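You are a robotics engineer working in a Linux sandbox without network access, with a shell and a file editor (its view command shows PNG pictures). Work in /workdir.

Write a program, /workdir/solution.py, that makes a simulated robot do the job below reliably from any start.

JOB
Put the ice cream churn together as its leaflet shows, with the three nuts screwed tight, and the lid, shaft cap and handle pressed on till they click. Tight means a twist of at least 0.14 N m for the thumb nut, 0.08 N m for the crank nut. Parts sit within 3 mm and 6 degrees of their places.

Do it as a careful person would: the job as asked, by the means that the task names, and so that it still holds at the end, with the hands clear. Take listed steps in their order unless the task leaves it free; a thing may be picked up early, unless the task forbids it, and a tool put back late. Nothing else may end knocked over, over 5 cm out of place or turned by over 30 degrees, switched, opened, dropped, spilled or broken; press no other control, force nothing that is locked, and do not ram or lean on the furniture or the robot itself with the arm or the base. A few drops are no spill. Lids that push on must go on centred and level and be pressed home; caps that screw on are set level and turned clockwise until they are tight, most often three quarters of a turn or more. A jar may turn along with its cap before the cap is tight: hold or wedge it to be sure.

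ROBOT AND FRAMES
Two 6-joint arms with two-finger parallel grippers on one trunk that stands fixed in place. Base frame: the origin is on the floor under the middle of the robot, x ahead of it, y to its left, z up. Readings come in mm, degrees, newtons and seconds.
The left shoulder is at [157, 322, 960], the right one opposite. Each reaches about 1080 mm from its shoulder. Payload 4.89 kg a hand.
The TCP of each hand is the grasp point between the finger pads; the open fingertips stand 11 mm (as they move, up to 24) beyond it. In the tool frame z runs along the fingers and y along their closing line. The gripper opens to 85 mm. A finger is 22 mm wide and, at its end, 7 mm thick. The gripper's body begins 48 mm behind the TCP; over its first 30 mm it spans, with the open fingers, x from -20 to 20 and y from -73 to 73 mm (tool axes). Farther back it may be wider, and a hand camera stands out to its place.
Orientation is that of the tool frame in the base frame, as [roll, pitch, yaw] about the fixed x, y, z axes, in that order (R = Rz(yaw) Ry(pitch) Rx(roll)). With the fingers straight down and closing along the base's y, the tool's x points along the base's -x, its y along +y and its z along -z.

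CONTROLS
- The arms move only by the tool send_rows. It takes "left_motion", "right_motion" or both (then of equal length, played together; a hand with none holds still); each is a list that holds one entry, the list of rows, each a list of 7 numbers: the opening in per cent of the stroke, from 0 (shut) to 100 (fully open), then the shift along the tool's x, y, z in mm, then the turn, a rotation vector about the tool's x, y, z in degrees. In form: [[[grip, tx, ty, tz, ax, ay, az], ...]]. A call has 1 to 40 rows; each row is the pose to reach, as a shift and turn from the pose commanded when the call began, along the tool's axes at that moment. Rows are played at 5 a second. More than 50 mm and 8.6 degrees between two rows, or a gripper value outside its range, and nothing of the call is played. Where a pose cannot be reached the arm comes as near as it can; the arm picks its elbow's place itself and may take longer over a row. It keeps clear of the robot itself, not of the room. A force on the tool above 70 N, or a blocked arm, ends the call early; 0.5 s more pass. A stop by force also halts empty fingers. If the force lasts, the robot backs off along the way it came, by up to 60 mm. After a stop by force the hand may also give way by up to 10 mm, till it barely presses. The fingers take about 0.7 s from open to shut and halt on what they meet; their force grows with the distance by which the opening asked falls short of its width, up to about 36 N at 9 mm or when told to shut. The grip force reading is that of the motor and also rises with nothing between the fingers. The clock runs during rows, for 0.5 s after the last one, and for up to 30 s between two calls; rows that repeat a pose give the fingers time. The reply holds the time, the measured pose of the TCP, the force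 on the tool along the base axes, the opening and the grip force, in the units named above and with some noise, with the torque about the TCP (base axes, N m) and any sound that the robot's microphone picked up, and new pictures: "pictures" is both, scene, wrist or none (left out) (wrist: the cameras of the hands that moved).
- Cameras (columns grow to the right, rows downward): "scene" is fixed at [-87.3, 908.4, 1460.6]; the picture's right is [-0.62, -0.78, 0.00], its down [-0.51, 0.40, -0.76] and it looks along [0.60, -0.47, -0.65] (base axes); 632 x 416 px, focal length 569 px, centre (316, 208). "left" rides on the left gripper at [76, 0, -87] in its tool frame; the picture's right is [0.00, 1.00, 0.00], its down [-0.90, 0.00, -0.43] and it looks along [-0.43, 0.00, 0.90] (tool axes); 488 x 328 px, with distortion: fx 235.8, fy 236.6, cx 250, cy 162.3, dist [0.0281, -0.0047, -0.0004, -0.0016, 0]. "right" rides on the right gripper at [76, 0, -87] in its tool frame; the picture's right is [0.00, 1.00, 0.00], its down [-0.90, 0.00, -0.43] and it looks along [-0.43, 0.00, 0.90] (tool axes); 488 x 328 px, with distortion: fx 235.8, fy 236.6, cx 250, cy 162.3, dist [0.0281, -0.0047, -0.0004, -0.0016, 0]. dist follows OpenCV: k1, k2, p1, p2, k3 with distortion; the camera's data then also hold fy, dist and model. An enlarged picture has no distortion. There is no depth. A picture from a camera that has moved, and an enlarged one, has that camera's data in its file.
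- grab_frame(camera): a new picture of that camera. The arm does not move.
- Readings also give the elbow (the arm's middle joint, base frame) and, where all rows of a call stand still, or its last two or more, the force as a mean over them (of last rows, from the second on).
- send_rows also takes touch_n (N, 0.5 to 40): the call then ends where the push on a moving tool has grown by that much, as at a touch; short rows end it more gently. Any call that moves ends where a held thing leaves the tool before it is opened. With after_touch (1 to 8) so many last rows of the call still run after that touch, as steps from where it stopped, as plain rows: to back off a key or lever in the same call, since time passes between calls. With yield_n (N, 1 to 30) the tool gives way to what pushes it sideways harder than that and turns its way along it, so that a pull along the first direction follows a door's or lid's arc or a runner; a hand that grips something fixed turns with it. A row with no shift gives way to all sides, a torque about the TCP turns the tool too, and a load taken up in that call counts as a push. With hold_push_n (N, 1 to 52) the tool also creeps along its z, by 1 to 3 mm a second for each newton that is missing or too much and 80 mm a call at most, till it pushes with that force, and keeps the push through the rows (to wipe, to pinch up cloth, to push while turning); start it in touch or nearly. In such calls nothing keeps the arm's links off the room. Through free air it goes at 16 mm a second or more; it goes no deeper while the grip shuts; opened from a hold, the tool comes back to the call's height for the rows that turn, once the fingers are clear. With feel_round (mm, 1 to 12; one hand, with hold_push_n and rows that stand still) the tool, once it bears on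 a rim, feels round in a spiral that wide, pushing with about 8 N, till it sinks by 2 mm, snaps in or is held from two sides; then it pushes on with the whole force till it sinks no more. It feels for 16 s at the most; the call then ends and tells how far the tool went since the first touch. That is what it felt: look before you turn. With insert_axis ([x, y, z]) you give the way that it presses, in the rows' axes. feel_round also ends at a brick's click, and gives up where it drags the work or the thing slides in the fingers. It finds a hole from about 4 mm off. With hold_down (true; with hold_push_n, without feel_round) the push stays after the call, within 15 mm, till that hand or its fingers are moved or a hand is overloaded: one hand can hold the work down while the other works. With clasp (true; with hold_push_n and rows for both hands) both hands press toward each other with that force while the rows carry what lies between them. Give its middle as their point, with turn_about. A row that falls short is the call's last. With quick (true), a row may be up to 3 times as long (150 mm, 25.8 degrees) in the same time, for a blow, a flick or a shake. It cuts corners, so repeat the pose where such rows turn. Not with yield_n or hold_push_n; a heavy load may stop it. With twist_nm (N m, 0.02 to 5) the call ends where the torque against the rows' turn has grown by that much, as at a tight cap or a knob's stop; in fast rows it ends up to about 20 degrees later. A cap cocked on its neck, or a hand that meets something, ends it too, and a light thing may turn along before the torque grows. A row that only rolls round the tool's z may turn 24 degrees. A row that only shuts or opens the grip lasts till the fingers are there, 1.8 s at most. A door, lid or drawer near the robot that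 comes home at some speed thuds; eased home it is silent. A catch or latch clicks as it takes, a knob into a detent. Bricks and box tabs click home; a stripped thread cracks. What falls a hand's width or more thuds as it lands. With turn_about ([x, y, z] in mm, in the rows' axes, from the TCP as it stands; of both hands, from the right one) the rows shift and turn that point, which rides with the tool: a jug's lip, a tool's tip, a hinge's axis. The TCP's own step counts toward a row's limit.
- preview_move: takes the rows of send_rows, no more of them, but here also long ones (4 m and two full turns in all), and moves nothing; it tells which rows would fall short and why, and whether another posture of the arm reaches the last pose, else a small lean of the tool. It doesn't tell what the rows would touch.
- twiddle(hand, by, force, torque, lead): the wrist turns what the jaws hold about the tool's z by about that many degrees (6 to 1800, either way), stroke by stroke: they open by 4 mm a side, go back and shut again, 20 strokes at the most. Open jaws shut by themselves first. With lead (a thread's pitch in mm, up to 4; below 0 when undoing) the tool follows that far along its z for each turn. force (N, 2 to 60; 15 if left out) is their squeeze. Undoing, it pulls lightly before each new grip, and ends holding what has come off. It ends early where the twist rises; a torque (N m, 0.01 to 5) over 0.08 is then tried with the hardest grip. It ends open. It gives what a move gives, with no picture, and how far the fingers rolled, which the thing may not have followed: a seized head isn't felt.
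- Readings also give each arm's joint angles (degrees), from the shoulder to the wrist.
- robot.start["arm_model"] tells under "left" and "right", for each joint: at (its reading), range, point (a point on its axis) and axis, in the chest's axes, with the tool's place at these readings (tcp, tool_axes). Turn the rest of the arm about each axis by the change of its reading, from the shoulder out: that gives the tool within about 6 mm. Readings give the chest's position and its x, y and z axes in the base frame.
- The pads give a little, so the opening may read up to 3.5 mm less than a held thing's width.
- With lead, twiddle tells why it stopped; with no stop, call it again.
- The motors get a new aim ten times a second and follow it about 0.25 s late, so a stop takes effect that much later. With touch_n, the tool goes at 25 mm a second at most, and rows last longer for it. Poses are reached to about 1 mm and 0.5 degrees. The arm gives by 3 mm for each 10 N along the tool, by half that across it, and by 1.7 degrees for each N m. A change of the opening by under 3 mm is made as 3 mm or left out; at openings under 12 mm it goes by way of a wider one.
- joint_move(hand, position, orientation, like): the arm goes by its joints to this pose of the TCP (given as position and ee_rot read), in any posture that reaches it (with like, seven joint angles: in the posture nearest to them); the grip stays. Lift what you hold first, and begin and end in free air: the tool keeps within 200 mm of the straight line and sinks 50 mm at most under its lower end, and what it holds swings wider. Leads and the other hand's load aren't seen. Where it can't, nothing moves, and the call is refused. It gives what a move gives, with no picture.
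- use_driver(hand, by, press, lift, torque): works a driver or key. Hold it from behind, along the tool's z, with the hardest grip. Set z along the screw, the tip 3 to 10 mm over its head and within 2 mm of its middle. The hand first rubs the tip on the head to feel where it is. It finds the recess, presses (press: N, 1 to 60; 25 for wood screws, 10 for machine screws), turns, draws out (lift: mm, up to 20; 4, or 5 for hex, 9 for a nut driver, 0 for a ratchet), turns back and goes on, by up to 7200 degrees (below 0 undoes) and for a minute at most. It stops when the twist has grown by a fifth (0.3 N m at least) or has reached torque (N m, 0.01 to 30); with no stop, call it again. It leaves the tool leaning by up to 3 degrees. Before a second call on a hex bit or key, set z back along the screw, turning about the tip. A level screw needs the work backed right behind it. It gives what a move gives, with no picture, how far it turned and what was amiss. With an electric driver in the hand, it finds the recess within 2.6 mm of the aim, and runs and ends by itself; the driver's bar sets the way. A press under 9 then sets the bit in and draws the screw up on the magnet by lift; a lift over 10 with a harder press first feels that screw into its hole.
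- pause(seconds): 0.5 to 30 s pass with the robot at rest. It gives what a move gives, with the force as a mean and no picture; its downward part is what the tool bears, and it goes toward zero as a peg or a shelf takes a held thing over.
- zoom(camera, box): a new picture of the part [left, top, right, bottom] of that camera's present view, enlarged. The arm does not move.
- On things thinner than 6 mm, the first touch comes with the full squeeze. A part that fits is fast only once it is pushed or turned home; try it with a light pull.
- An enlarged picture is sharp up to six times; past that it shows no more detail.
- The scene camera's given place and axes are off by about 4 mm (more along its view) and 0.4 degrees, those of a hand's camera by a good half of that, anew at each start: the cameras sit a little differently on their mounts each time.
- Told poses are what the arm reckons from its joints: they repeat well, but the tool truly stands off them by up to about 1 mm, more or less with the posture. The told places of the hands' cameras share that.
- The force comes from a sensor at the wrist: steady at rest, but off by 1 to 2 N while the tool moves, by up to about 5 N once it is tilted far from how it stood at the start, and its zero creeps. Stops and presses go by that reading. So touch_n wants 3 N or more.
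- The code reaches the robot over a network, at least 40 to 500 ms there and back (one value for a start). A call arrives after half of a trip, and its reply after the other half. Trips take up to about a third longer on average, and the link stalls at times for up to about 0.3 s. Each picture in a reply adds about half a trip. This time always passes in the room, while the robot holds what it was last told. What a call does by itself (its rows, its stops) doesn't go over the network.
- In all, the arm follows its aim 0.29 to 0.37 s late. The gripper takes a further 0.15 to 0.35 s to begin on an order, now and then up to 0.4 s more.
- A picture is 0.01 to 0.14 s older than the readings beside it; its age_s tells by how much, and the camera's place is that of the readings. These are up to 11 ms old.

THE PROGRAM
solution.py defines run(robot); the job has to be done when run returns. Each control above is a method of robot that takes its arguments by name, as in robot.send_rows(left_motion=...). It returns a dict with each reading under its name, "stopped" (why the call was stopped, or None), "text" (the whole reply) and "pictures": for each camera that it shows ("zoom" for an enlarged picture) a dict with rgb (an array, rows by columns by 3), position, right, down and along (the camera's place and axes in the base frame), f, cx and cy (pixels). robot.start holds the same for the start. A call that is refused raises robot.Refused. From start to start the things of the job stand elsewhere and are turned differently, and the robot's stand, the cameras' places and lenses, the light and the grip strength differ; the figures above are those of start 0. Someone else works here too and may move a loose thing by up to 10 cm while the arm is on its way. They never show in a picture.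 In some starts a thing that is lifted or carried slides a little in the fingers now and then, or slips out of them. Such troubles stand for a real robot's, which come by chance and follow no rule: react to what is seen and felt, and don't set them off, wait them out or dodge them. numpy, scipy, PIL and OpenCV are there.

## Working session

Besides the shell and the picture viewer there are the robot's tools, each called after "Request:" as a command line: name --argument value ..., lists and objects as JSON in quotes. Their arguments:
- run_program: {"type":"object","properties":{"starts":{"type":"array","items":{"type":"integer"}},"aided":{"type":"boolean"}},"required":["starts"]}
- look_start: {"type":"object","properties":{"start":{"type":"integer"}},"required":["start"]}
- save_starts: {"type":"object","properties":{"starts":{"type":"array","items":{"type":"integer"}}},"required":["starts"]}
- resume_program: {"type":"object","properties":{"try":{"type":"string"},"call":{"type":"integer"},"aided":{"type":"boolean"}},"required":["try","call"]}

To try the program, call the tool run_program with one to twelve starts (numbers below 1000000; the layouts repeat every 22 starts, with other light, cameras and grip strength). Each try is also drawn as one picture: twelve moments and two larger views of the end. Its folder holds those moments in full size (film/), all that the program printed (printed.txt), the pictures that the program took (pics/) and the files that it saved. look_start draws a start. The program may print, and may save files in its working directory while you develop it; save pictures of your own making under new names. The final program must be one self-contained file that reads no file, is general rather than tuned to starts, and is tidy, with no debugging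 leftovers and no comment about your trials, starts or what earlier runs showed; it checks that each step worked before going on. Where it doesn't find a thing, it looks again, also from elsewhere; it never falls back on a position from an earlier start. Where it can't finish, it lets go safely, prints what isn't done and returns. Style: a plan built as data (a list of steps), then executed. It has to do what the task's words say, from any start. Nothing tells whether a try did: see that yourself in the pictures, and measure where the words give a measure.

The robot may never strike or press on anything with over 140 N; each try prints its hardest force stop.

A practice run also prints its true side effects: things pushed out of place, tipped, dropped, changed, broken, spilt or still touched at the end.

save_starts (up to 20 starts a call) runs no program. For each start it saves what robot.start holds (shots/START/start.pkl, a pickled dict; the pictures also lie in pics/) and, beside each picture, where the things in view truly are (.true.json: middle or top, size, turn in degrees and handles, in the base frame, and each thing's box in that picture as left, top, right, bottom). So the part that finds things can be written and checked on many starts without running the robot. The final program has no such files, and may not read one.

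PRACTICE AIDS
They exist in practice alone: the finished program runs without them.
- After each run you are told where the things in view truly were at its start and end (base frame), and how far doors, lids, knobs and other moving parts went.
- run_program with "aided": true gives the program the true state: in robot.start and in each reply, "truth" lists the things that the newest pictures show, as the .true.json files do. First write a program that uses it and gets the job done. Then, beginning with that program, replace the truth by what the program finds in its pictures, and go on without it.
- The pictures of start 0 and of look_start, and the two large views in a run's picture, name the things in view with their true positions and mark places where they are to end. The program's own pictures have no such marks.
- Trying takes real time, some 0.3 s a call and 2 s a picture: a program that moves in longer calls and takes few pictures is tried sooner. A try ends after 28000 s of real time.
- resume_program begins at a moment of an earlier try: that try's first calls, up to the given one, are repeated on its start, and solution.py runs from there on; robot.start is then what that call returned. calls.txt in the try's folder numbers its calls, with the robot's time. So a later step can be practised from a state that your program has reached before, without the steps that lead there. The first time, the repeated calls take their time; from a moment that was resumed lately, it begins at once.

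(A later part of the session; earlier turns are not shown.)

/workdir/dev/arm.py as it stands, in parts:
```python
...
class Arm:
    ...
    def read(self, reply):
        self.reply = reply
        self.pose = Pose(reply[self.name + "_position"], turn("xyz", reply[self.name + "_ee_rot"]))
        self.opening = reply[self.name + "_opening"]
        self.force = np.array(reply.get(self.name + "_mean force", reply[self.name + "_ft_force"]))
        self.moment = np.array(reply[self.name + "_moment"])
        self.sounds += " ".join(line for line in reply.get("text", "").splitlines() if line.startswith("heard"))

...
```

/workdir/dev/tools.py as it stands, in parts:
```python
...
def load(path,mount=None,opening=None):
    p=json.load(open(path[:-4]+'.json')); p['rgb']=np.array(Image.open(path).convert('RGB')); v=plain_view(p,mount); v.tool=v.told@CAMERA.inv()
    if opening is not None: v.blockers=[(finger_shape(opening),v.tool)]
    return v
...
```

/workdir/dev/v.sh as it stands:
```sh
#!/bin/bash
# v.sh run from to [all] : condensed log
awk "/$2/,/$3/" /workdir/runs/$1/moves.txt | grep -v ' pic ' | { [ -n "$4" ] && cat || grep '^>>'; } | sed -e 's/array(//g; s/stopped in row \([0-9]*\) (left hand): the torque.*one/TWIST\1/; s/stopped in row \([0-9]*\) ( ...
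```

```bash
cd /workdir && cat dev/vis.py
```

```text
"""Assembles the ice cream churn: finds each part with the hand camera, takes it, seats it and checks it."""
from functools import cached_property
from typing import NamedTuple

import cv2
import numpy as np
from scipy.ndimage import gaussian_filter
from scipy.spatial.transform import Rotation

UP = np.array([0.0, 0.0, 1.0])


def turn(axis, degrees):
    return Rotation.from_euler(axis, degrees, degrees=True).as_matrix()


def rotvec(matrix):
    return Rotation.from_matrix(matrix).as_rotvec(degrees=True)


def from_rotvec(degrees):
    return Rotation.from_rotvec(degrees, degrees=True).as_matrix()


def heading(degrees):
    return np.array([np.cos(np.radians(degrees)), np.sin(np.radians(degrees)), 0.0])


def bearing(vector):
    return float(np.degrees(np.arctan2(vector[1], vector[0])))


def wrap(degrees, period=360.0):
    return (degrees + period / 2) % period - period / 2


def unit(vector):
    return vector / np.maximum(np.linalg.norm(vector, axis=-1, keepdims=True), 1e-9)


class Pose:
    """A rigid placement: position p (mm) and axes R."""

    def __init__(self, p=(0, 0, 0), R=None):
        self.p = np.array(p, float)
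        self.R = np.eye(3) if R is None else np.array(R, float)

    def __matmul__(self, other):
        return Pose(self.p + self.R @ other.p, self.R @ other.R)

    def __call__(self, points):
        return np.asarray(points, float) @ self.R.T + self.p

    def inv(self):
        return Pose(-self.R.T @ self.p, self.R.T)

    def shifted(self, shift):
        return Pose(self.p + shift, self.R)

    @property
    def yaw(self):
        return bearing(self.R[:, 0])

    @property
    def tilt(self):
        return float(np.degrees(np.arccos(np.clip(self.R[2, 2], -1, 1))))


def upright(p, yaw=0.0):
    return Pose(p, turn("z", yaw))


def swung(pose, centre, degrees):
    """The pose turned about the vertical through centre."""
    return upright(centre, degrees) @ Pose(-np.asarray(centre)) @ pose


def blend(a, b, share):
    return Pose(a.p + (b.p - a.p) * share, from_rotvec(rotvec(b.R @ a.R.T) * share) @ a.R)


def apart(a, b):
    """The distance in mm and the angle in degrees between two poses."""
    return np.linalg.norm(a.p - b.p), np.linalg.norm(rotvec(a.R @ b.R.T))


def level(vector):
    return np.array([vector[0], vector[1], 0.0])


def first_or_best(options, merit, enough):
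    """The first option whose merit is enough, or else the best one; and its merit."""
    best = (None, -np.inf)
    for option in options:
        best = max(best, (option, merit(option)), key=lambda pair: pair[1])
        if best[1] >= enough:
            break
    return best


def ball(centre, radius):
    return np.asarray(centre) + radius * np.vstack([np.eye(3), -np.eye(3)])


# ---------------------------------------------------------------- shapes

class Solid:
    """A cone frustum (outline None) or tapered prism along z; a hole if hollow."""

    def __init__(self, z0, z1, r0, r1=None, outline=None, at=(0, 0), hollow=False):
        self.z0, self.z1, self.r0, self.r1 = z0, z1, r0, r0 if r1 is None else r1
        self.at, self.hollow, self.outline = np.array(at, float), hollow, outline
        self.reach = max(self.r0, self.r1)
        if outline is not None:
            angles = np.arctan2(outline[:, 1], outline[:, 0])
            self.outline, self.angles = outline[np.argsort(angles)], np.sort(angles)
            sides = np.roll(self.outline, -1, 0) - self.outline
            self.normals = unit(np.c_[sides[:, 1], -sides[:, 0]])
            self.offsets = (self.normals * self.outline).sum(1)
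            self.reach *= np.linalg.norm(outline, axis=1).max()

    def holds(self, points, margin):
        """Which points lie deeper than margin inside."""
        x, y, z = points[:, 0] - self.at[0], points[:, 1] - self.at[1], points[:, 2]
        reach = self.reach - margin
        inside = (z > self.z0 + margin) & (z < self.z1 - margin) & (x * x + y * y < reach * reach)
        near = np.flatnonzero(inside)
        x, y = x[near], y[near]
        size = self.r0 + (self.r1 - self.r0) * (z[near] - self.z0) / (self.z1 - self.z0)
        if self.outline is None:
            inside[near] = np.hypot(x, y) < size - margin
        else:
            side = np.searchsorted(self.angles, np.arctan2(y, x)) - 1
            out = self.normals[side, 0] * x + self.normals[side, 1] * y
            inside[near] = out < self.offsets[side] * size - margin
        return inside

    def corners(self):
        """Points whose convex hull is close to the solid's."""
        ring = self.outline if self.outline is not None else np.array([heading(a)[:2] for a in range(0, 360, 20)])
        return np.vstack([np.c_[self.at + ring * r, np.full(len(ring), z)]
                          for z, r in ((self.z0, self.r0), (self.z1, self.r1))])

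    def edges(self, eye, pitch):
        """Points and tangents on the edges and on the outline as seen from eye."""
        centre = np.append(self.at, 0.0)
        lines, points, tangents = [], [], []
        if self.outline is None:
            for z, r in ((self.z0, self.r0), (self.z1, self.r1)):
                a = np.linspace(0, 2 * np.pi, max(12, int(2 * np.pi * r / pitch)), endpoint=False)
                points.append(centre + np.c_[r * np.cos(a), r * np.sin(a), np.full(len(a), z)])
                tangents.append(np.c_[-np.sin(a), np.cos(a), np.zeros(len(a))])
            to_eye = eye - centre
            slope = (self.r1 - self.r0) / (self.z1 - self.z0)
            cosine = (self.r0 + slope * (to_eye[2] - self.z0)) / max(np.hypot(*to_eye[:2]), 1e-6)
            if abs(cosine) < 0.98 and not self.hollow:
                for sign in (-1, 1):
                    out = heading(bearing(to_eye) + sign * np.degrees(np.arccos(cosine)))
                    lines.append((out * self.r0 + UP * self.z0, out * self.r1 + UP * self.z1))
        else:
            low, high = (np.c_[self.outline * r, np.full(len(self.outline), z)]
                         for z, r in ((self.z0, self.r0), (self.z1, self.r1)))
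            lines = [*zip(low, np.roll(low, -1, 0)), *zip(high, np.roll(high, -1, 0)), *zip(low, high)]
        for a, b in lines:
            length = np.linalg.norm(b - a)
            count = int(length / pitch + 0.5)
            if count:
                points.append(centre + a + np.outer((np.arange(count) + 0.5) / count, b - a))
                tangents.append(np.tile((b - a) / length, (count, 1)))
        return points, tangents


def hexagon(phase=0.0):
    """Corners of a hexagon that is 1 across its flats."""
    return np.array([heading(phase + 60 * k)[:2] for k in range(6)]) / np.sqrt(3)


def block(x0, x1, half_y, z0, z1, yaw=0.0):
    half_x, spin = (x1 - x0) / 2, turn("z", yaw)[:2, :2]
    corners = np.array([[1, 1], [-1, 1], [-1, -1], [1, -1]]) * [half_x, half_y]
    return Solid(z0, z1, 1.0, outline=corners @ spin.T, at=spin @ [x0 + half_x, 0])


def cogs(count, flank):
    """Outline of a gear from its tooth flank, given as (radius, half width) pairs."""
    tooth = np.array([(r, -w) for r, w in flank] + [(r, w) for r, w in flank[::-1]])
    return np.vstack([tooth @ turn("z", 360 * k / count)[:2, :2].T for k in range(count)])


def lathe(*profile, at=(0, 0)):
    """Frusta through the (height, radius) pairs."""
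    return [Solid(z0, z1, r0, r1, at=at) for (z0, r0), (z1, r1) in zip(profile, profile[1:]) if z1 > z0]


class Shape:
    """Solids and holes, applied in their order. period is the turn about z that repeats it."""

    def __init__(self, solids, period=0.0):
        self.solids, self.period = solids, period
        self.hulls = [solid.corners() for solid in solids if not solid.hollow]
        self.corners = np.vstack(self.hulls)
        self.height = self.corners[:, 2].max()
        self.centre = (self.corners.min(0) + self.corners.max(0)) / 2 * [period == 360, period == 360, 1]
        self.size = np.linalg.norm(self.corners - self.centre, axis=1).max()

    def holds(self, points, margin=0.15):
        inside = np.zeros(len(points), bool)
        for solid in self.solids:
            if solid.hollow:
                inside &= ~solid.holds(points, -margin)
            else:
                inside |= solid.holds(points, margin) | (
                    solid.holds(points + UP * 2 * margin, margin) & self.under(solid, points, margin))
        return inside

    @cached_property
    def bulk(self):
        """Evenly spread points of its material."""
        pitch = self.size / 25
        axes = [np.arange(low + pitch / 2, high, pitch) for low, high in zip(self.corners.min(0), self.corners.max(0))]
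        grid = np.stack(np.meshgrid(*axes), -1).reshape(-1, 3)
        return grid[self.holds(grid)]

    @cached_property
    def balls(self):
        """Balls without size that stand for it in checks for room."""
        points = np.vstack([self.corners[::len(self.corners) // 150 + 1], self.bulk[::len(self.bulk) // 80 + 1]])
        return np.c_[points, np.zeros(len(points))]

    def under(self, solid, points, margin):
        return points[:, 2] > solid.z0 - margin * (1 if solid.z0 > 0 else -1)

    def hides(self, points, eye):
        """Which points this shape covers from eye (all in the shape's frame)."""
        rays = unit(eye - points)
        middle = ((self.centre - points) * rays).sum(1)
        miss = ((self.centre - points) ** 2).sum(1) - middle ** 2
        half = np.sqrt(np.maximum(self.size ** 2 - miss, 0))
        near, far = np.maximum(middle - half, 0.5), middle + half
        hidden = np.zeros(len(points), bool)
        crossing = np.flatnonzero(far > near)
        if len(crossing):
            steps = np.linspace(0, 1, 60) ** 1.3
            reach = near[crossing, None] + (far - near)[crossing, None] * steps
            probes = points[crossing, None] + rays[crossing, None] * reach[..., None]
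            hidden[crossing] = self.holds(probes.reshape(-1, 3)).reshape(reach.shape).any(1)
        return hidden

    def edges(self, eye, pitch):
        found = [solid.edges(eye, pitch) for solid in self.solids]
        points = np.vstack([p for part, _ in found for p in part])
        tangents = np.vstack([t for _, part in found for t in part])
        _, keep = np.unique(np.round(points * 4), axis=0, return_index=True)
        points, tangents = points[keep], tangents[keep]
        seen = self.holds(points, -0.3) & ~self.hides(points, eye)
        return points[seen], tangents[seen]


# ---------------------------------------------------------------- pictures

class View:
    """A picture without distortion and the camera that took it."""

    def __init__(self, picture, mount=None):
        self.rgb = np.asarray(picture["rgb"])
        self.f, self.centre = picture["f"], np.array([picture["cx"], picture["cy"]]) - 0.5
        axes = np.array([picture["right"], picture["down"], picture["along"]]).T
        self.told = Pose(picture["position"], Rotation.from_matrix(axes).as_matrix())
        self.camera = self.told @ (mount or Pose())
        self.height, self.width = self.rgb.shape[:2]
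        self.tone = np.log(cv2.GaussianBlur(self.rgb.astype(np.float32), (0, 0), 0.9) + 14)
        self.blockers = []
        self.maps = {}

    def project(self, points):
        local = (points - self.camera.p) @ self.camera.R
        return self.centre + self.f * local[..., :2] / np.maximum(local[..., 2:], 1.0)

    def ray(self, pixels):
        flat = (np.asarray(pixels, float) - self.centre) / self.f
        return unit(np.concatenate([flat, np.ones_like(flat[..., :1])], -1) @ self.camera.R.T)

    def scale(self, point):
        """mm per pixel at a point."""
        return max((point - self.camera.p) @ self.camera.R[:, 2], 1.0) / self.f

    def within(self, pixels, border=2):
        return ((pixels >= border) & (pixels <= np.array([self.width, self.height]) - 1 - border)).all(-1)

    def sample(self, image, pixels):
        pixels = pixels.astype(np.float32)
        return cv2.remap(image, pixels[..., 0], pixels[..., 1], cv2.INTER_LINEAR, borderMode=cv2.BORDER_REPLICATE)

    def outline(self, shape, pose, spacing, others=()):
        """The shape's edge points in sight (base frame), their pixels and their pixel normals."""
        eye = self.camera.p
        points, tangents = shape.edges(pose.inv()(eye), spacing * self.scale(pose(shape.centre)))
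        points, tangents = pose(points), tangents @ pose.R.T
        pixels = self.project(points)
        along = self.project(points + tangents * 0.1) - pixels
        keep = self.within(pixels) & (np.linalg.norm(along, axis=1) * self.scale(pose.p) > 0.03)
        for other, place in (*self.blockers, *others):
            back = place.inv()
            keep[keep] = ~other.hides(back(points[keep]), back(eye))
        along = unit(along[keep])
        return points[keep], pixels[keep], np.c_[-along[:, 1], along[:, 0]]

    def cover(self, shape, pose):
        """A mask of the pixels that the shape covers."""
        mask = np.zeros((self.height, self.width), np.uint8)
        for hull in shape.hulls:
            pixels = np.clip(self.project(pose(hull)), -2000, 2000)
            cv2.fillConvexPoly(mask, cv2.convexHull(np.rint(pixels * 8).astype(np.int32)), 1, shift=3)
        return mask

    def edge_offsets(self, pixels, normals, span):
        """For each point the offset along its normal of the likeliest edge, and that edge's strength."""
        steps = np.arange(-span - 2, span + 3.0)
        line = pixels[:, None] + normals[:, None] * steps[None, :, None]
        beside = normals[:, None, ::-1] * [1.5, -1.5]
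        tone = sum(self.sample(self.tone, line + k * beside) for k in (-1, 0, 1)) / 3
        slope = np.linalg.norm(tone[:, 2:] - tone[:, :-2], axis=2)
        before, here, after = slope[:, :-2], slope[:, 1:-1], slope[:, 2:]
        peaks = np.where((here >= before) & (here > after), here / (here + EDGE), 0)
        best = np.argmax(peaks * np.exp(-(steps[2:-2] / span) ** 2), axis=1)
        rows = np.arange(len(best))
        a, b, c = before[rows, best], here[rows, best], after[rows, best]
        offsets = steps[2:-2][best] + np.clip(0.5 * (a - c) / np.minimum(a - 2 * b + c, -1e-6), -1, 1)
        return offsets, np.clip(2.5 * peaks[rows, best] - 0.6, 0, 1)

    def edge_maps(self, blur):
        """Edge strength for 8 directions of the normal, spread by blur pixels."""
        if blur not in self.maps:
            gx, gy = (cv2.Sobel(self.tone, cv2.CV_32F, *order, scale=0.25) for order in ((1, 0), (0, 1)))
            xx, xy, yy = (gx * gx).sum(2), (gx * gy).sum(2), (gy * gy).sum(2)
            full = np.sqrt(xx + yy) + 1e-6
            crisp = np.maximum(full - 0.8 * cv2.GaussianBlur(full, (0, 0), 3), 0)
            strength = np.clip(2.5 * crisp / (crisp + 0.5 * EDGE) - 0.6, 0, 1)
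            disc = cv2.getStructuringElement(cv2.MORPH_ELLIPSE, (2 * blur + 1, 2 * blur + 1))
            maps = []
            for angle in np.arange(8) * np.pi / 8:
                c, s = np.cos(angle), np.sin(angle)
                share = (xx * c * c + 2 * xy * c * s + yy * s * s) / full ** 2
                wide = cv2.dilate((strength * share ** 4).astype(np.float32), disc)
                maps.append(cv2.GaussianBlur(wide, (0, 0), 0.5 * blur + 0.3))
            maps = np.array(maps)
            self.maps[blur] = maps - 0.5 * maps.mean(0)
        return self.maps[blur]

    def edge_match(self, pixels, normals, blur):
        """How strong an edge with the given normal lies within blur of each pixel."""
        bins = np.round(np.arctan2(normals[:, 1], normals[:, 0]) * 8 / np.pi).astype(int) % 8
        spots = np.clip(np.rint(pixels).astype(int), 0, [self.width - 1, self.height - 1])
        return self.edge_maps(blur)[bins, spots[..., 1], spots[..., 0]]


EDGE = 0.12


def edge_terms(view, shape, pose, outline, span):
    """Weighted normal equations of one view: rows for the shape's pose and for the camera's."""
    points = pose(outline[0])
    pixels, normals = view.project(points), outline[1]
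    offsets, strength = view.edge_offsets(pixels, normals, span)
    local = (points - view.camera.p) @ view.camera.R
    slope = np.c_[normals, -(normals * local[:, :2]).sum(1) / local[:, 2]] * view.f / local[:, 2:]
    world = slope @ view.camera.R.T
    by_pose = np.c_[world, np.radians(np.cross(points - pose.p, world))]
    by_camera = -np.c_[slope, np.radians(np.cross(local, slope))]
    weights = strength / (1 + (offsets / (0.3 * span + 0.2)) ** 2) ** 2
    return by_pose, by_camera, offsets, weights, strength


def local_outline(view, shape, pose, others=(), spacing=5):
    points, _, normals = view.outline(shape, pose, spacing, others)
    return pose.inv()(points), normals


def nudged(pose, step):
    return Pose(pose.p + step[:3], from_rotvec(step[3:]) @ pose.R)


def fit(shape, pose, views, spread, others=(), spans=(6, 4, 2), axes=np.eye(3), prior=None):
    """Draw the shape onto the edges in the views. spread: how far it may go (3 mm, 3 degrees) along axes.

    Returns the pose and the share of its edges that the pictures confirm."""
    prior = prior or pose
    both = np.kron(np.eye(2), axes)
    stiffness = both @ np.diag(1 / np.square(np.array(spread, float))) @ both.T
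    quality = 0.0
    for span in spans:
        outlines = [(view, local_outline(view, shape, pose, others)) for view in views]
        outlines = [(view, outline) for view, outline in outlines if len(outline[0]) > 8]
        if not outlines:
            return pose, 0.0
        for _ in range(4):
            hessian = stiffness.copy()
            gradient = stiffness @ np.r_[prior.p - pose.p, rotvec(prior.R @ pose.R.T)]
            matches = []
            for view, outline in outlines:
                rows, _, offsets, weights, strength = edge_terms(view, shape, pose, outline, span)
                hessian += (rows.T * weights) @ rows * 0.25
                gradient += (rows.T * weights) @ offsets * 0.25
                matches.append(strength * (np.abs(offsets) < 1.3))
            pose = nudged(pose, np.linalg.solve(hessian, gradient))
            quality = float(np.concatenate(matches).mean())
    return pose, quality


def search(shape, poses, views, shifts, step, others=()):
    """The best of the poses under any of the shifts, by how many edges it meets."""
    best = (-1.0, poses[0])
    for pose in poses:
        total, count = np.zeros(len(shifts)), 0
        for view in views:
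            scale = view.scale(pose(shape.centre))
            blur = int(np.clip(round(0.5 * step / scale), 1, 6))
            points, _, normals = view.outline(shape, pose, max(3, shape.size / scale / 12), others)
            if len(points) < 6:
                continue
            total += view.edge_match(view.project(points[None] + shifts[:, None]), normals, blur).sum(1)
            count += len(points)
        if count and total.max() / count > best[0]:
            best = (total.max() / count, pose.shifted(shifts[np.argmax(total)]))
    return best[1], best[0]


def best_turn(shape, pose, views, limit, others=()):
    """The pose turned about its own axis, by up to limit degrees, so that the edges that show the turn are met best."""
    def score(angle):
        turned, total, count = pose @ Pose(R=turn("z", angle)), 0.0, 20
        for view in views:
            points, pixels, normals = view.outline(shape, turned, 4, others)
            motion = view.project(points + 0.01 * np.cross(turned.R[:, 2], points - turned.p)) - pixels
            telling = np.abs((unit(motion) * normals).sum(1)) > 0.4
            total += view.edge_match(pixels[telling], normals[telling], 2).sum()
            count += telling.sum()
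        return total / count
    step = min(2.5, np.degrees(1.4 / np.linalg.norm(shape.corners[:, :2], axis=1).max()))
    return pose @ Pose(R=turn("z", max(sorted(np.arange(-(limit // step), limit // step + 1) * step, key=abs), key=score)))


def disc_of(radius, step, axes=np.eye(3)):
    line = np.arange(-int(radius / step), int(radius / step) + 1) * step
    grid = np.array([(x, y) for x in line for y in line if np.hypot(x, y) <= radius])
    return grid @ axes[:, :2].T


def calibrate(shape, pose, views):
    """How the camera sits on its mount, from views of one upright thing. Returns the mount and the thing's pose."""
    mount, start, shifts = Pose(), pose, []
    for view in views:
        view.camera = view.told
        seen, _ = search(shape, [pose], [view], disc_of(10, 1), 1.5)
        shifts.append(pose.p - fit(shape, seen, [view], (5, 5, 3, 0.01, 0.01, 3))[0].p)
    shifts = np.array(shifts)
    stiffness = 1 / np.square(np.r_[2.5, 2.5, 2.5, 0.3, 0.3, 0.3, 9, 9, 0.1, 0.01, 0.01, 5, np.full(shifts.size, 0.15)])
    for span in (4, 4, 3, 3, 2, 2):
        hessian = np.diag(stiffness)
        gradient = -stiffness * np.r_[mount.p, rotvec(mount.R), pose.p - start.p, rotvec(pose.R @ start.R.T), shifts.ravel()]
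        for k, view in enumerate(views):
            view.camera = (view.told @ mount).shifted(shifts[k])
            by_pose, by_camera, offsets, weights, _ = edge_terms(view, shape, pose, local_outline(view, shape, pose), span)
            rows, own = np.c_[by_camera, by_pose, -by_pose[:, :3]], np.r_[0:12, 12 + 3 * k:15 + 3 * k]
            hessian[np.ix_(own, own)] += (rows.T * weights) @ rows * 0.25
            gradient[own] += (rows.T * weights) @ offsets * 0.25
        step = np.linalg.solve(hessian, gradient)
        mount, pose = mount @ Pose(step[:3], from_rotvec(step[3:6])), nudged(pose, step[6:12])
        shifts = shifts + step[12:].reshape(-1, 3)
    for view in views:
        view.camera = view.told @ mount
    return mount, pose, float(np.abs(shifts).max())
```

```bash
cd /workdir && cat dev/tools.py; ls runs/018_start0 | grep -v fit_ ; python3 - <<'E'
import pickle,numpy as np
st=pickle.load(open('runs/018_start0/state_399.pkl','rb'))
h=st['scene']['hold']; print(h[1], h[2]); print('tool y in part frame', h[2].T@[0,1,0], np.degrees(np.arctan2(*(h[2].T@[0,1,0])[1::-1])))
E
grep -n -A3 -B1 -e 'take crank 2' runs/018_start0/moves.txt | cut -c1-200
```

```text
import json,glob,sys,pickle,time,os,base64
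from PIL import Image
os.makedirs('/workdir/tmp/cwd',exist_ok=True); os.chdir('/workdir/tmp/cwd'); open('moves.txt','w')
for _f in ('vis','parts','find','arm','dbg','job'): exec(compile(open(f'/workdir/dev/{_f}.py').read(),_f,'exec'))
def note(*a): print('>>',*map(_f_,a))
_f_=lambda v: f'{v:.2f}' if isinstance(v,(float,np.floating)) else str(v)
def load(path,mount=None,opening=None):
    p=json.load(open(path[:-4]+'.json')); p['rgb']=np.array(Image.open(path).convert('RGB')); v=plain_view(p,mount); v.tool=v.told@CAMERA.inv()
    if opening is not None: v.blockers=[(finger_shape(opening),v.tool)]
    return v
def draw(view,items,k=1,others=()):
    im=cv2.resize(view.rgb,None,fx=k,fy=k,interpolation=cv2.INTER_CUBIC)
    for shape,pose in items:
        _,px,_=view.outline(shape,pose,5,others)
        for u,v in px: cv2.circle(im,(int((u+.5)*k),int((v+.5)*k)),1 if k>1 else 0,(255,0,255),-1)
    return im
def sheet(ims,cols,out='/workdir/tmp/a.png',rot=True):
    ims=[np.ascontiguousarray(i[::-1,::-1]) if rot else i for i in ims]
    h=max(i.shape[0] for i in ims); w=max(i.shape[1] for i in ims)
    ims=[np.pad(i,((0,h-i.shape[0]),(0,w-i.shape[1]),(0,0))) for i in ims]
    while len(ims)%cols: ims.append(ims[0]*0)
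    Image.fromarray(np.vstack([np.hstack(ims[i:i+cols]) for i in range(0,len(ims),cols)])).save(out)
NAME={'churn tub':'tub','churn canister':'canister','churn dasher':'dasher','gear bridge':'bridge','churn crank':'crank','canister lid':'lid','crank handle':'handle'}
def truth_pose(t):
    n=NAME.get(t['name'],t['name']); p=np.array(t['centre'][:2]+[740.]); a=t['yaw']
    if n=='dasher': a-=90; p-=7.2*heading(a)
    if n=='crank': p-=31*heading(a)
    if n=='small gear': a+=90
    if n=='handle': return n,Pose(np.array(t['centre'])+[0,0,.4],turn('z',a-102)@turn('y',82))@Pose([0,0,-18.5])
    return n,upright(p,a)
class Dummy: start=None
def state(path):
    global RESUME
    RESUME=base64.b64encode(open('/workdir/runs/'+path,'rb').read()); return resumed(Dummy())
def pics(run): return sorted(glob.glob(f'/workdir/runs/{run}/pics/*zoom.png'))
calls.txt
film
film.png
keep_0535_wide.pkl
keep_0541_close.pkl
keep_0556_wide.pkl
keep_0562_close.pkl
keep_0568_close.pkl
keep_0578_tub.pkl
keep_0584_close.pkl
keep_0600_wide.pkl
keep_0606_close.pkl
keep_0612_close.pkl
keep_0627_wide.pkl
keep_0633_close.pkl
keep_0639_close.pkl
keep_0649_tub.pkl
keep_0655_close.pkl
keep_0671_wide.pkl
keep_0677_close.pkl
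keep_0683_close.pkl
keep_0698_wide.pkl
keep_0704_close.pkl
keep_0710_close.pkl
keep_0720_tub.pkl
keep_0726_close.pkl
keep_0742_wide.pkl
keep_0748_close.pkl
keep_0754_close.pkl
keep_0769_wide.pkl
keep_0775_close.pkl
keep_0781_close.pkl
keep_0791_tub.pkl
keep_0797_close.pkl
keep_0813_wide.pkl
keep_0828_wide.pkl
keep_0834_close.pkl
keep_0840_close.pkl
keep_0850_tub.pkl
keep_0856_close.pkl
keep_0872_wide.pkl
keep_0878_close.pkl
keep_0893_wide.pkl
keep_0899_close.pkl
keep_0905_close.pkl
keep_0915_tub.pkl
keep_0921_close.pkl
moves.txt
pics
printed.txt
solution.py
state_1.pkl
state_117.pkl
state_141.pkl
state_189.pkl
state_267.pkl
state_27.pkl
state_297.pkl
state_333.pkl
state_363.pkl
state_399.pkl
state_451.pkl
state_50.pkl
state_80.pkl
[-0.24717451  0.10709908 27.28088672] [[ 9.61826453e-01 -2.73770563e-01  2.75497822e-03]
 [-2.73762936e-01 -9.61797199e-01  9.70123761e-05]
 [ 2.62316883e-03 -8.47528250e-04 -1.00003022e+00]]
tool y in part frame [-2.73762936e-01 -9.61797199e-01  9.70123761e-05] -105.88830681487244
537-# 376 t 803.0 l 2  p [431.3 110.5 766.8] r 41 e [-0.4 -0.5 -0. ] [-0.   0.1  0.2] F [0.4 0.2 0.9] M [-0.02  0.04  0.01] w 0 26.0 
538:>> take crank 26.00 [-0.56  0.33 -0.02] 0 TRUE[408.0, 88.0, 754.0] y-135.0 t1 z740.0
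539-# 377 t 804.4 l 2  p [431.  110.4 780.3] r 41 e [-0.7 -0.6 -0.5] [-0.1  0.2  0.2] F [ 0.7  0.5 -0.1] M [-0.05  0.07 -0.02] w 0 26.0 
540->> hold crank (0.28, array([0.16, 0.09, 0.49]), array([ 0.03, -0.02, -0.92])) (0.32, array([0.54, 0.07, 0.25]), array([ 0.01,  0.2 , -2.56]))
541->>   pic 73
```

```bash
cd /workdir && W=210 dev/v.sh 018_start7 '===== crank nut' '===== end' | grep -v -e attitude -e stroke -e review -e '^colour' | head -80; sed -n '/def study/,/def foot_of/p' dev/job.py
```

```text
===== crank nut call 556 real 2082 cpu 141
shunt crank nut 0.00 21.90 120 -10 0 0
measure crank nut 0.63 [572.16 28.32 740.8 ] moved [ 0.04 -0.4 0.11] 0.00 TRUE[572, 28, 748] y90 t0 z740.0
take crank nut 21.60 [-0.56 0.21 0.06] -10 TRUE[572, 28, 748] y90 t0 z740.0
hold crank nut (0.45, [ 0.15, -0.19, 0.65]), [ 0.13, -0.28, 0. ])) (0.6, [0.19, 0.09, 0.97]), [ 0.05, 0.18, -0. ]))
hold crank nut (0.58, [ 0.02, 0. , -0.03]), [ 0.04, -0.02, -0. ])) (0.58, [ 0.01, 0. , -0. ]), [ 0.03, 0.03, -0. ]))
measure tub 0.95 [675.55 -10.68 739.95] 49.00 0.01 moved [ 0.22 -0.03 0.18] 0.34 TRUE[675, -11, 820] y-131 t0 z740.0
measure bridge 0.86 [675.98 -10.2 878.26] -131.39 0.12 moved [ 0.1 -0.02 0.07] 0.06 TRUE[676, -11, 908] y-131 t0 z878.0
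measure crank nut 0.55 [519.06 55.56 740.17] -10.00 0.00 moved [0.03 0.47 0.5 ] -0.00 TRUE[519, 55, 748] y80 t0 z740.0
take crank nut 21.60 [-0.25 -0.19 -0.25] 0 TRUE[519, 56, 748] y79 t0 z740.0
hold crank nut (0.53, [-0.22, 0.08, 0.15]), [ 0. , 0.07, -0. ])) (0.58, [-0.49, 0.07, 0.65]), [ 0.03, 0.4 , -0. ]))
bring 0.88 [ 0.02 -0.01 0.07] -0.14 TRUE[675, -11, 820] y-131 t0 z740.0
hold crank nut (0.55, [-0.03, -0.01, 0.05]), [0.04, 0.13, 0. ])) (0.53, [-0.09, -0. , 0.24]), [ 0.03, 0.61, -0. ]))
insert crank nut 0 4 -0.15 [0. 0.2 0.6] TRUE[652, -36, 943] y74 t0 z935.0
sweep -165 165 6.00
tighten -5.14 [-0.7 -2.4 -0.1] [-0.06 -0.03 0.14] 0.03 0.04
tighten -6.35 [-0.3 -2.4 0.2] [-0.05 0.02 0.17] 0.03 0.08
tighten -8.06 [-1.2 -2.3 0.4] [-0.05 -0.08 0.17] 0.03 0.13
tighten -9.36 [-0.9 -2.5 0.2] [-0.02 -0.04 0.17] 0.03 0.14
measure tub 0.88 [675.11 -10.75 740.44] 49.00 0.01 moved [-0.44 -0.07 0.48] 0.00 TRUE[675, -11, 820] y-131 t0 z740.0
measure crank nut 0.65 [652.63 -36.5 929.28] -15.00 0.15 moved [ 0.14 -0.03 -0.03] 0.00 TRUE[652, -37, 937] y79 t0 z929.0
measure crank nut 0.65 [652.61 -36.49 929.38] -15.00 0.15 moved [ 0.11 -0.02 -4.68] 0.00 TRUE[652, -37, 937] y79 t0 z929.0
measure crank nut 0.27 [652.59 -36.6 934.12] -15.00 0.12 moved [ 0.1 -0.13 -1.19] 0.00 TRUE[652, -37, 937] y79 t0 z929.0
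measure crank nut 0.19 [652.64 -36.55 938.69] -15.00 0.08 moved [ 0.15 -0.07 -0.12] 0.00 TRUE[652, -37, 937] y79 t0 z929.0
offset crank nut 0.65 [ 0.11 -0.02 0.07] 0.15
===== handle call 621 real 2535 cpu 157
shunt handle 81.30 26 90.00 -40 0 0
measure handle 0.75 [ 391.91 -143.79 749.37] 74.08 81.70 moved [ 0.3 -0.54 -1.07] 0.78 TRUE[397, -127, 752] y177 t82 z732.0
take handle 25.20 [ 0.41 -0.34 0.08] -40 TRUE[397, -127, 752] y177 t82 z732.0
hold handle (0.79, [0.54, 0.11, 0.44]), [ 0.04, -0.06, -0. ])) (0.79, [0.78, 0.11, 0.19]), [ 0.03, 0.1 , -0. ]))
hold handle (0.68, [ 0.08, 0. , -0.04]), [-0.04, -0.01, 0. ])) (0.69, [ 0.11, -0. , -0.08]), [-0.04, 0.03, 0. ]))
measure tub 0.85 [683.29 -6.04 740.44] 63.77 0.01 moved [8.18 4.71 0. ] 14.77 TRUE[675, -11, 820] y-131 t0 z740.0
measure crank 0.00 [660.65 -32.86 914.9 ] 53.38 2.97 moved [-7.75 4.13 0. ] -16.00 TRUE[672, -12, 926] y52 t3 z911.0
measure handle 0.70 [ 391.65 -113.87 740.48] 40.00 0.00 moved [0.09 0.6 0.8 ] 0.00 TRUE[392, -115, 758] y-174 t0 z740.0
take handle 25.60 [ 0.17 -0.55 0.25] 0 TRUE[392, -114, 759] y-174 t0 z740.0
hold handle (0.69, [-0.2 , 0.07, -0.11]), [ 0.03, 0.06, -0. ])) (0.7, [-0.27, 0.07, 0.01]), [ 0.03, 0.08, -0. ]))
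bring 0.22 [-0.12 0.06 -0. ] 0.19 TRUE[675, -11, 820] y-131 t0 z740.0
TROUBLE the tub has moved
hold handle (0.74, [ 0.02, 0.01, -0.22]), [ 0. , -0.01, 0. ])) (0.75, [ 0.1 , 0.01, -0.4 ]), [ 0.01, -0.08, 0. ]))
pick_out tub 0.89 [675.37 -10.75 739.92] 49.00 0.00 TRUE[675, -11, 820] y-131 t0 z740.0
measure tub 0.91 [675.11 -10.93 740.26] 49.11 0.00 moved [-0.25 -0.17 0.35] 0.11 TRUE[675, -11, 820] y-131 t0 z740.0
measure crank 0.64 [651.55 -36.28 914.59] 51.31 3.25 moved [-1.3 0.82 -0.13] -3.41 TRUE[672, -12, 926] y52 t3 z911.0
measure handle 0.74 [519.2 55.97 740.31] 60.00 0.00 moved [0.17 0.88 0.64] -0.00 TRUE[519, 55, 758] y-161 t0 z740.0
take handle 26.00 [ 0.51 -0.4 0.12] 0 TRUE[519, 56, 759] y-161 t0 z740.0
hold handle (0.69, [-0.14, 0.06, -0.11]), [ 0.02, 0.1 , -0. ])) (0.69, [-0.19, 0.07, -0.04]), [ 0.01, 0.11, -0. ]))
bring 0.88 [-0.01 -0.1 0.02] 0.01 TRUE[675, -11, 820] y-131 t0 z740.0
hold handle (0.65, [-0.03, -0. , -0.02]), [ 0.01, -0.09, 0. ])) (0.65, [-0.05, -0. , -0.02]), [ 0.01, -0.12, 0. ]))
insert handle 0 4 0.70 [-0.1 0.4 1.5] TRUE[693, 16, 940] y-161 t0 z922.0
top 0.36
press 14 0.06 [-0.5 0.5 8.3] 
press 22 -0.04 [-0.9 0.1 16.9] 
press 30 -1.04 [-2.6 2.2 24.5] heard: snap
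measure tub 0.90 [674.96 -10.82 740.36] 49.14 0.00 moved [-0.16 0.11 0.09] 0.03 TRUE[675, -11, 820] y-131 t0 z740.0
measure handle 0.55 [693.87 15.99 920.05] 60.03 0.59 moved [0.98 0.33 0.31] 0.00 TRUE[693, 16, 939] y-161 t3 z919.0
measure handle 0.55 [693.87 15.98 920.06] 60.03 0.60 moved [ 0.98 0.33 -1.27] 0.00 TRUE[693, 16, 939] y-161 t3 z919.0
measure handle 0.46 [694.01 16.27 922.49] 60.03 0.24 moved [ 1.12 0.62 -6.24] -0.00 TRUE[693, 16, 939] y-161 t3 z919.0
measure handle 0.13 [691.72 16.68 935.77] 60.03 0.04 moved [-1.17 1.03 -1.96] -0.00 TRUE[693, 16, 939] y-161 t3 z919.0
offset handle 0.55 [0.98 0.33 0.31] 0.59
===== turn call 705 real 2770 cpu 190
measure tub 0.83 [675.37 -10.84 740.22] 49.06 0.00 moved [ 0.41 -0.03 -0.14] -0.08 TRUE[675, -11, 820] y-131 t0 z740.0
measure crank 0.83 [652.39 -36.88 914.58] 167.32 1.73 moved [ 0.61 -0.69 0.04] -2.90 TRUE[621, -30, 926] y167 t2 z911.0
===== end call 718 real 2830 cpu 194
    def study(self, step):
        """Measure the tub, and the parts that this step's part has to fit."""
        near = [self.parts[name] for name in (step.onto, step.beside) if name not in ("", "tub")]
        mouth = self.parts[step.onto].pose(step.seat) + UP * step.entry
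        views = self.inspect(mouth + UP * 30, np.vstack([ball(mouth, 30)] + [ball(part.middle, 36) for part in near[-1:]]))
        for part in near:
            self.refit(part, views)

    def fetch(self, step, part, studied):
        """Get the part into the hand, upright and held from above, with the work freshly measured."""
        for _ in range(12):
            grasp = None if part.astray else self.direct_grasp(step, part)
            if self.tub.astray:
                self.hunt(self.tub)
            elif self.tub_reach(self.tub.pose) < 0:
                self.slide_tub(self.loose() or [self.tub])
            elif part.astray:
                self.hunt(part)
            elif grasp is None:
                if not self.shunt(part):
                    self.make_room(part)
            elif not studied:
                self.study(step)
                studied = True
            elif self.locate(part, grasp):
                return self.take(part, grasp)
        raise Trouble(f"the {part.name} could not be taken")

    def foot_of(self, hover):
```

```bash
cd /workdir && for r in 018_start0 018_start7 018_start15; do echo == $r; W=150 dev/v.sh $r '===== canister' '===== crank call' | grep -e '^insert' -e '^offset' -e '^press' -e '^top' -e '^shunt' -e TROUBLE | sed 's/TRUE.*//' | head -42; done
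```

```text
== 018_start0
insert canister 0 4 0.72 [ 0. -0.3 -1.1] 
offset canister 0.90 [ 0.36 -0.09 0.29] 0.13
insert dasher 0 4 -0.54 [-0.1 0.7 1.9] 
offset dasher 0.77 [-0.09 -0.02 -0.3 ] 0.21
insert lid 0 4 -0.49 [0.5 1.3 0.7] 
top 0.19
press 14 -0.01 [-1.4 -0.2 12.4] 
press 22 -0.21 [-1.3 -0.8 19.2] 
press 30 -1.21 [-3.4 -0.9 27.4] heard: snap
offset lid 0.92 [0.14 0.05 0.38] 0.17
insert bridge 0 4 0.23 [ 0. -0.1 1.2] 
offset bridge 0.88 [-0.09 0.38 0.22] 0.09
insert first thumb nut 0 4 1.07 [0.7 0.1 1.5] 
insert first thumb nut 0 10 0.57 [ 0.4 -0.3 0.5] 
offset first thumb nut 0.83 [-0.12 -0.05 0.46] 0.18
shunt second thumb nut 0.00 20.50 135 -30 0 0
insert second thumb nut 0 4 0.47 [ 0.3 -0.6 1.8] 
offset second thumb nut 0.77 [-0.2 0.1 0.02] 0.16
insert large gear 0 4 0.14 [ 1.2 -0.5 1.5] 
offset large gear 0.81 [-0.36 0.45 0.05] 0.15
insert shaft cap 0 4 0.78 [0.8 0.1 1.5] 
top 1.02
press 14 0.72 [-0.2 0. 9.7] 
press 22 0.22 [-1.1 -0.4 20.8] 
press 30 -0.68 [-0.1 0.5 24.8] heard: snap
offset shaft cap 0.83 [ 0.25 -0.62 1.31] 0.19
insert small gear 0 4 0.16 [0.6 0.4 2. ] 
offset small gear 0.82 [ 0.08 -0.47 -0.64] 0.20
== 018_start7
insert canister 0 4 0.53 [0.3 0.1 0. ] 
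offset canister 0.94 [ 0.23 -0.3 0.31] 0.05
shunt dasher 0.00 10 165 20 0 0
insert dasher 0 4 -0.04 [ 0.3 0.2 -0.3] 
offset dasher 0.77 [ 1.75 -0.61 -0.37] 0.09
insert lid 0 4 -0.36 [-0.4 0. 0.7] 
top -0.28
press 14 -0.48 [-1.2 1.2 10.2] 
press 22 -0.58 [-2. 1.6 15.7] 
press 30 -1.58 [-4.7 3.4 25.5] heard: snap
offset lid 0.91 [0.37 0.16 0.47] 0.26
insert bridge 0 4 0.37 [-0.5 -0.2 0.8] 
offset bridge 0.88 [1.04 0.69 0.16] 0.11
insert first thumb nut 0 4 3.83 [0.5 0.1 0. ] 
insert first thumb nut 0 10 0.73 [0.4 0.3 0.2] 
offset first thumb nut 0.80 [ 0.1 -0.18 -0.07] 0.29
insert second thumb nut 0 4 1.26 [-1.3 -1.3 -1.2] 
insert second thumb nut 0 10 0.26 [ 0.9 -0.8 -1.6] 
offset second thumb nut 0.81 [-0.22 0.26 0.04] 0.13
insert large gear 0 4 0.61 [-0.3 0.2 0.4] 
offset large gear 0.75 [0.32 0.54 0.5 ] 0.08
insert shaft cap 0 4 3.16 [0. 0.3 0.3] 
insert shaft cap 0 10 0.16 [-0.7 0. 1.1] 
top -0.02
press 14 -0.22 [-0.9 0.8 8.1] 
press 22 -0.52 [-1.1 1.3 17.2] 
press 30 -1.42 [-3.2 2.8 25.1] heard: snap
offset shaft cap 0.81 [-0.27 -0.37 0.9 ] 0.16
insert small gear 0 4 0.72 [-0.5 0.3 1.1] 
offset small gear 0.78 [ 0.33 -0.07 0.97] 0.03
== 018_start15
shunt canister 0.00 71.80 15 -10 0 0
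insert canister 0 4 0.18 [-0.5 0.3 0.1] 
offset canister 0.91 [ 0.4 -0.87 0.78] 0.10
shunt dasher 0.00 10 15 -30 0 0
insert dasher 0 4 -0.75 [-0.2 0. 0.5] 
offset dasher 0.75 [ 0.5 -0.27 -0.93] 0.06
shunt lid 0.00 25.80 45 -10 0 0
insert lid 0 4 -0.98 [-0.9 0.4 0.5] 
top -0.09
press 14 -0.19 [-2. 0.4 9.5] 
press 22 -0.39 [-3.1 1.4 17.1] 
press 30 -1.09 [-4.6 2.4 23.8] heard: snap
offset lid 0.68 [-0.21 0.08 0.61] 0.23
insert bridge 0 4 10.35 [-0.9 -0.1 0.5] 
insert bridge 0 10 10.35 [-0.8 0. 1. ] 
insert bridge 1 4 10.35 [-1.8 0.3 -0.6] 
insert bridge 1 10 10.45 [-4.3 0.9 0.4] 
insert bridge 2 4 10.35 [-1.7 -2.9 0.1] 
insert bridge 2 10 10.35 [-2. -2.8 0.3] 
insert bridge 3 4 10.55 [-1.2 -0.9 -0.2] 
insert bridge 3 10 10.45 [-1.6 -0.5 1.1] 
insert bridge 4 4 10.45 [-1.2 -0.1 0.5] 
insert bridge 4 10 10.35 [-1.1 0. 0.9] 
insert bridge 5 4 0.65 [-0.7 0. -1. ] 
offset bridge 0.93 [ 0.74 -1.14 -0.01] 0.32
insert first thumb nut 0 4 3.60 [-0.6 -0.2 -0.3] 
insert first thumb nut 0 10 1.10 [-1.3 -0.5 0.8] 
offset first thumb nut 0.78 [-0.05 0.36 0.4 ] 0.15
insert second thumb nut 0 4 0.29 [-0.9 -0.6 1. ] 
TROUBLE the work is out of reach
offset second thumb nut 0.87 [-0.25 0.1 0.75] 0.12
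offset second thumb nut 0.75 [0.07 0.24 1.68] 0.08
TROUBLE the tub cannot be moved to a better place
TROUBLE the tub cannot be moved to a better place
TROUBLE the tub cannot be moved to a better place
TROUBLE the tub cannot be moved to a better place
TROUBLE the tub cannot be moved to a better place
TROUBLE the tub cannot be moved to a better place
TROUBLE the tub cannot be moved to a better place
TROUBLE the tub cannot be moved to a better place
```

```bash
cd /workdir && grep -A1 -e 'measure tub 0.85 \[683' -e 'measure tub 0.80 \[674.93' runs/018_start7/moves.txt | grep pic; python3 - <<'E'
import re,glob
from PIL import Image
L=open('/workdir/runs/018_start7/moves.txt').read().splitlines()
ims=[]
for i,l in enumerate(L):
    if 'measure tub 0.85 [683' in l or 'measure tub 0.80 [674.93' in l:
        k=int(L[i+1].split()[-1]); ims.append(Image.open(glob.glob(f'/workdir/runs/018_start7/fit_{k:03d}*')[0]))
w=max(i.width for i in ims); s=Image.new('RGB',(w,sum(i.height for i in ims))); y=0
for i in ims: s.paste(i,(0,y)); y+=i.height
s.save('/workdir/tmp/a.png'); print(s.size)
E
```

```text
>>   pic 77
>>   pic 109
(976, 654)
```

View /workdir/tmp/a.png

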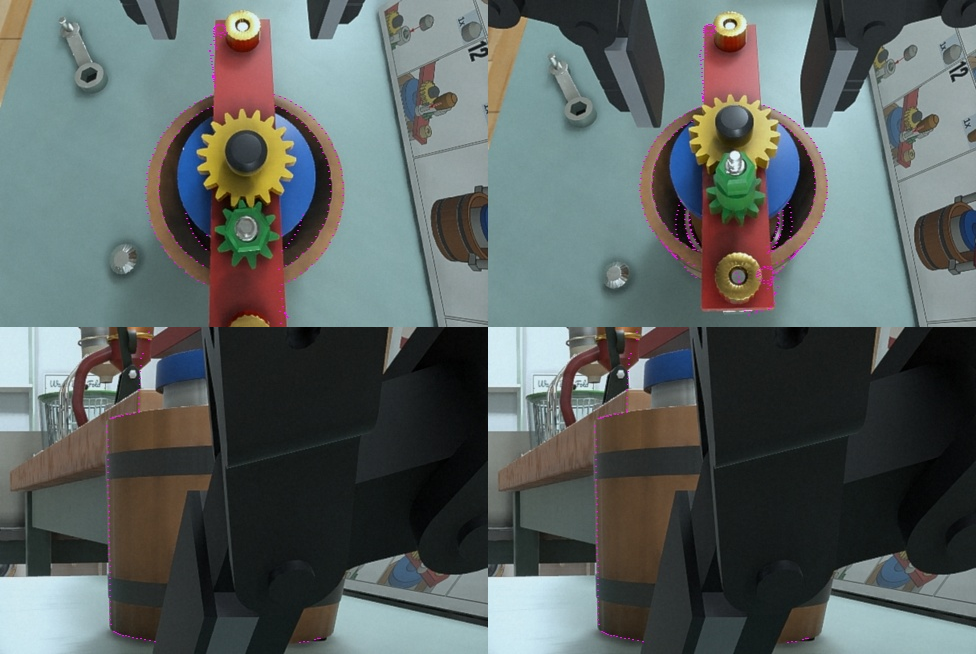

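```bash
cd /workdir && grep -B16 -A8 -e 'measure tub 0.85 \[683' runs/018_start7/moves.txt | grep '^#' | sed -e 's/\.0\([], ]\)/\1/g; s/  */ /g' | cut -c1-330; sed -n '632,645p' runs/018_start7/calls.txt | cut -c1-200; for r in runs/018*; do echo $r; grep '^#' $r/moves.txt | sed 's/.* w [0-9.]* [0-9.]* //' | sed 's/[0-9][0-9.]*/N/g' | sort | uniq -c | sort -rn | head -8 | cut -c1-260; done
```

```text
# 627 t 1036.4 l 13 {'touch_n': 5} p [ 400.3 -113.4 767.6] r 109 e [-0.1 0.3 -0.3] [ 0.1 -0.1 -0.3] F [1.1 0.9 0.7] M [-0.01 0.1 -0.08] w 44 43.9 
# 628 t 1037.8 l 2 p [ 400.3 -113.3 767.7] r 109 e [-0.1 0.4 -0.2] [ 0.1 -0.1 -0.4] F [1.1 1.1 0.9] M [-0.03 0.08 -0.06] w 0 25.2 
# 629 t 1038.9 l 2 p [ 400.5 -113.4 782. ] r 109 e [0.1 0.3 0.1] [ 0.1 -0.1 -0.3] F [ 1.1 0.9 -0.1] M [-0.08 0.11 -0.08] w 0 25.2 
# 631 t 1042.1 l 12 {'quick': True} p [ 381.3 -123.2 787.9] r 104 e [-0.1 0. -0.4] [0.1 0.1 0.2] F [-0.6 -0.6 -0.6] M [ 0.13 -0.11 0.08] w 0 25.2 
# 633 t 1044.5 l 8 {'touch_n': 4.0} p [ 381.5 -123.2 775.2] r 104 e [ 0.1 -0. 0.1] [ 0. 0. -0.4] F [-0.4 -0.4 0. ] M [ 0.13 -0.06 0.09] w 0 25.2 stopped in row 8 (left hand): touch
# 634 t 1046 l 2 p [ 381.5 -123.2 775.2] r 104 e [ 0.1 -0. 0.1] [ 0. 0. -0.4] F [-0.1 -0.4 -0.8] M [ 0.12 -0.07 0.09] w 43.2 43.2 
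# 635 t 1047 l 4 p [ 374.8 -128.6 785.4] r 105 e [ 20.3 17.5 -31.9] [ 0. 0. -0.4] F [-0.3 -0.2 -0.7] M [ 0.1 -0.08 0.06] w 43.2 43.2 left hand out of reach, approached as far as the arm can: row 2 (row 2: the arm would meet the other arm; short by 14 mm and 0 degrees)
# 636 t 1051.7 l 11 {'quick': True} p [ 374.7 -128.5 785.3] r 105 e [-366.7 -186.9 -207.2] [ 25.7 -30.6 0.2] F [-0.2 -0.4 -0.7] M [ 0.12 -0.07 0.08] w 43.2 43.2 left hand out of reach, approached as far as the arm can: row 1 (row 1: the arm would meet the other arm; short by 92 mm and 0 degrees)
# 639 t 1052.7 l 9 {'quick': True} p [ 374.7 -128.5 785.3] r 105 e [-316.4 -145.8 -207.2] [ 25.7 -30.6 0.2] F [-0.1 -0.3 -0.7] M [ 0.1 -0.06 0.07] w 43.2 43.2 left hand out of reach, approached as far as the arm can: row 1 (row 1: the arm would meet the other arm; short by 79 mm and 0 degrees)
# 642 t 1061.2 l 9 {'quick': True} p [ 444.5 -151.8 835. ] r 10 e [-0.3 -0. -0.1] [ 0.1 -0.1 0.2] F [ 0.2 0. -0.2] M [0. 0.02 0.02] w 43.2 43.2 
# 644 t 1062.3 l 2 {'quick': True} p [ 391.7 -114.7 834.9] r 11 e [ 0.1 -0.2 -0.2] [-0.1 0.1 -0.2] F [0.3 0.1 0.1] M [-0.01 0.03 0.02] w 43.2 43.2 
632 1044.5 s send_rows
633 1046.0 s send_rows
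634 1047.0 s send_rows
635 1051.7 s send_rows
636 1051.7 s zoom
637 1051.8 s zoom
638 1052.7 s send_rows
639 1052.8 s zoom
640 1052.9 s zoom
641 1061.2 s send_rows
642 1061.2 s zoom
643 1062.3 s send_rows
644 1062.4 s zoom
645 1065.5 s send_rows
runs/018_start0
    470 
     22 stopped in row N (left hand): touch
      3 stopped in row N (left hand): the torque grew by the amount asked; the commanded pose is now the measured one
      2 heard: snap
runs/018_start15
    257 
     21 stopped in row N (left hand): touch
      3 stopped in row N (left hand): the torque grew by the amount asked; the commanded pose is now the measured one
      1 heard: snap
runs/018_start2
    172 
      9 left hand out of reach, approached as far as the arm can: row N (row N: the arm would meet the other arm; short by N mm and N degrees)
runs/018_start7
    402 
     96 stopped in row N (left hand): touch
      3 stopped in row N (left hand): the torque grew by the amount asked; the commanded pose is now the measured one
      3 left hand out of reach, approached as far as the arm can: row N (row N: the arm would meet the other arm; short by N mm and N degrees)
      3 heard: snap
```

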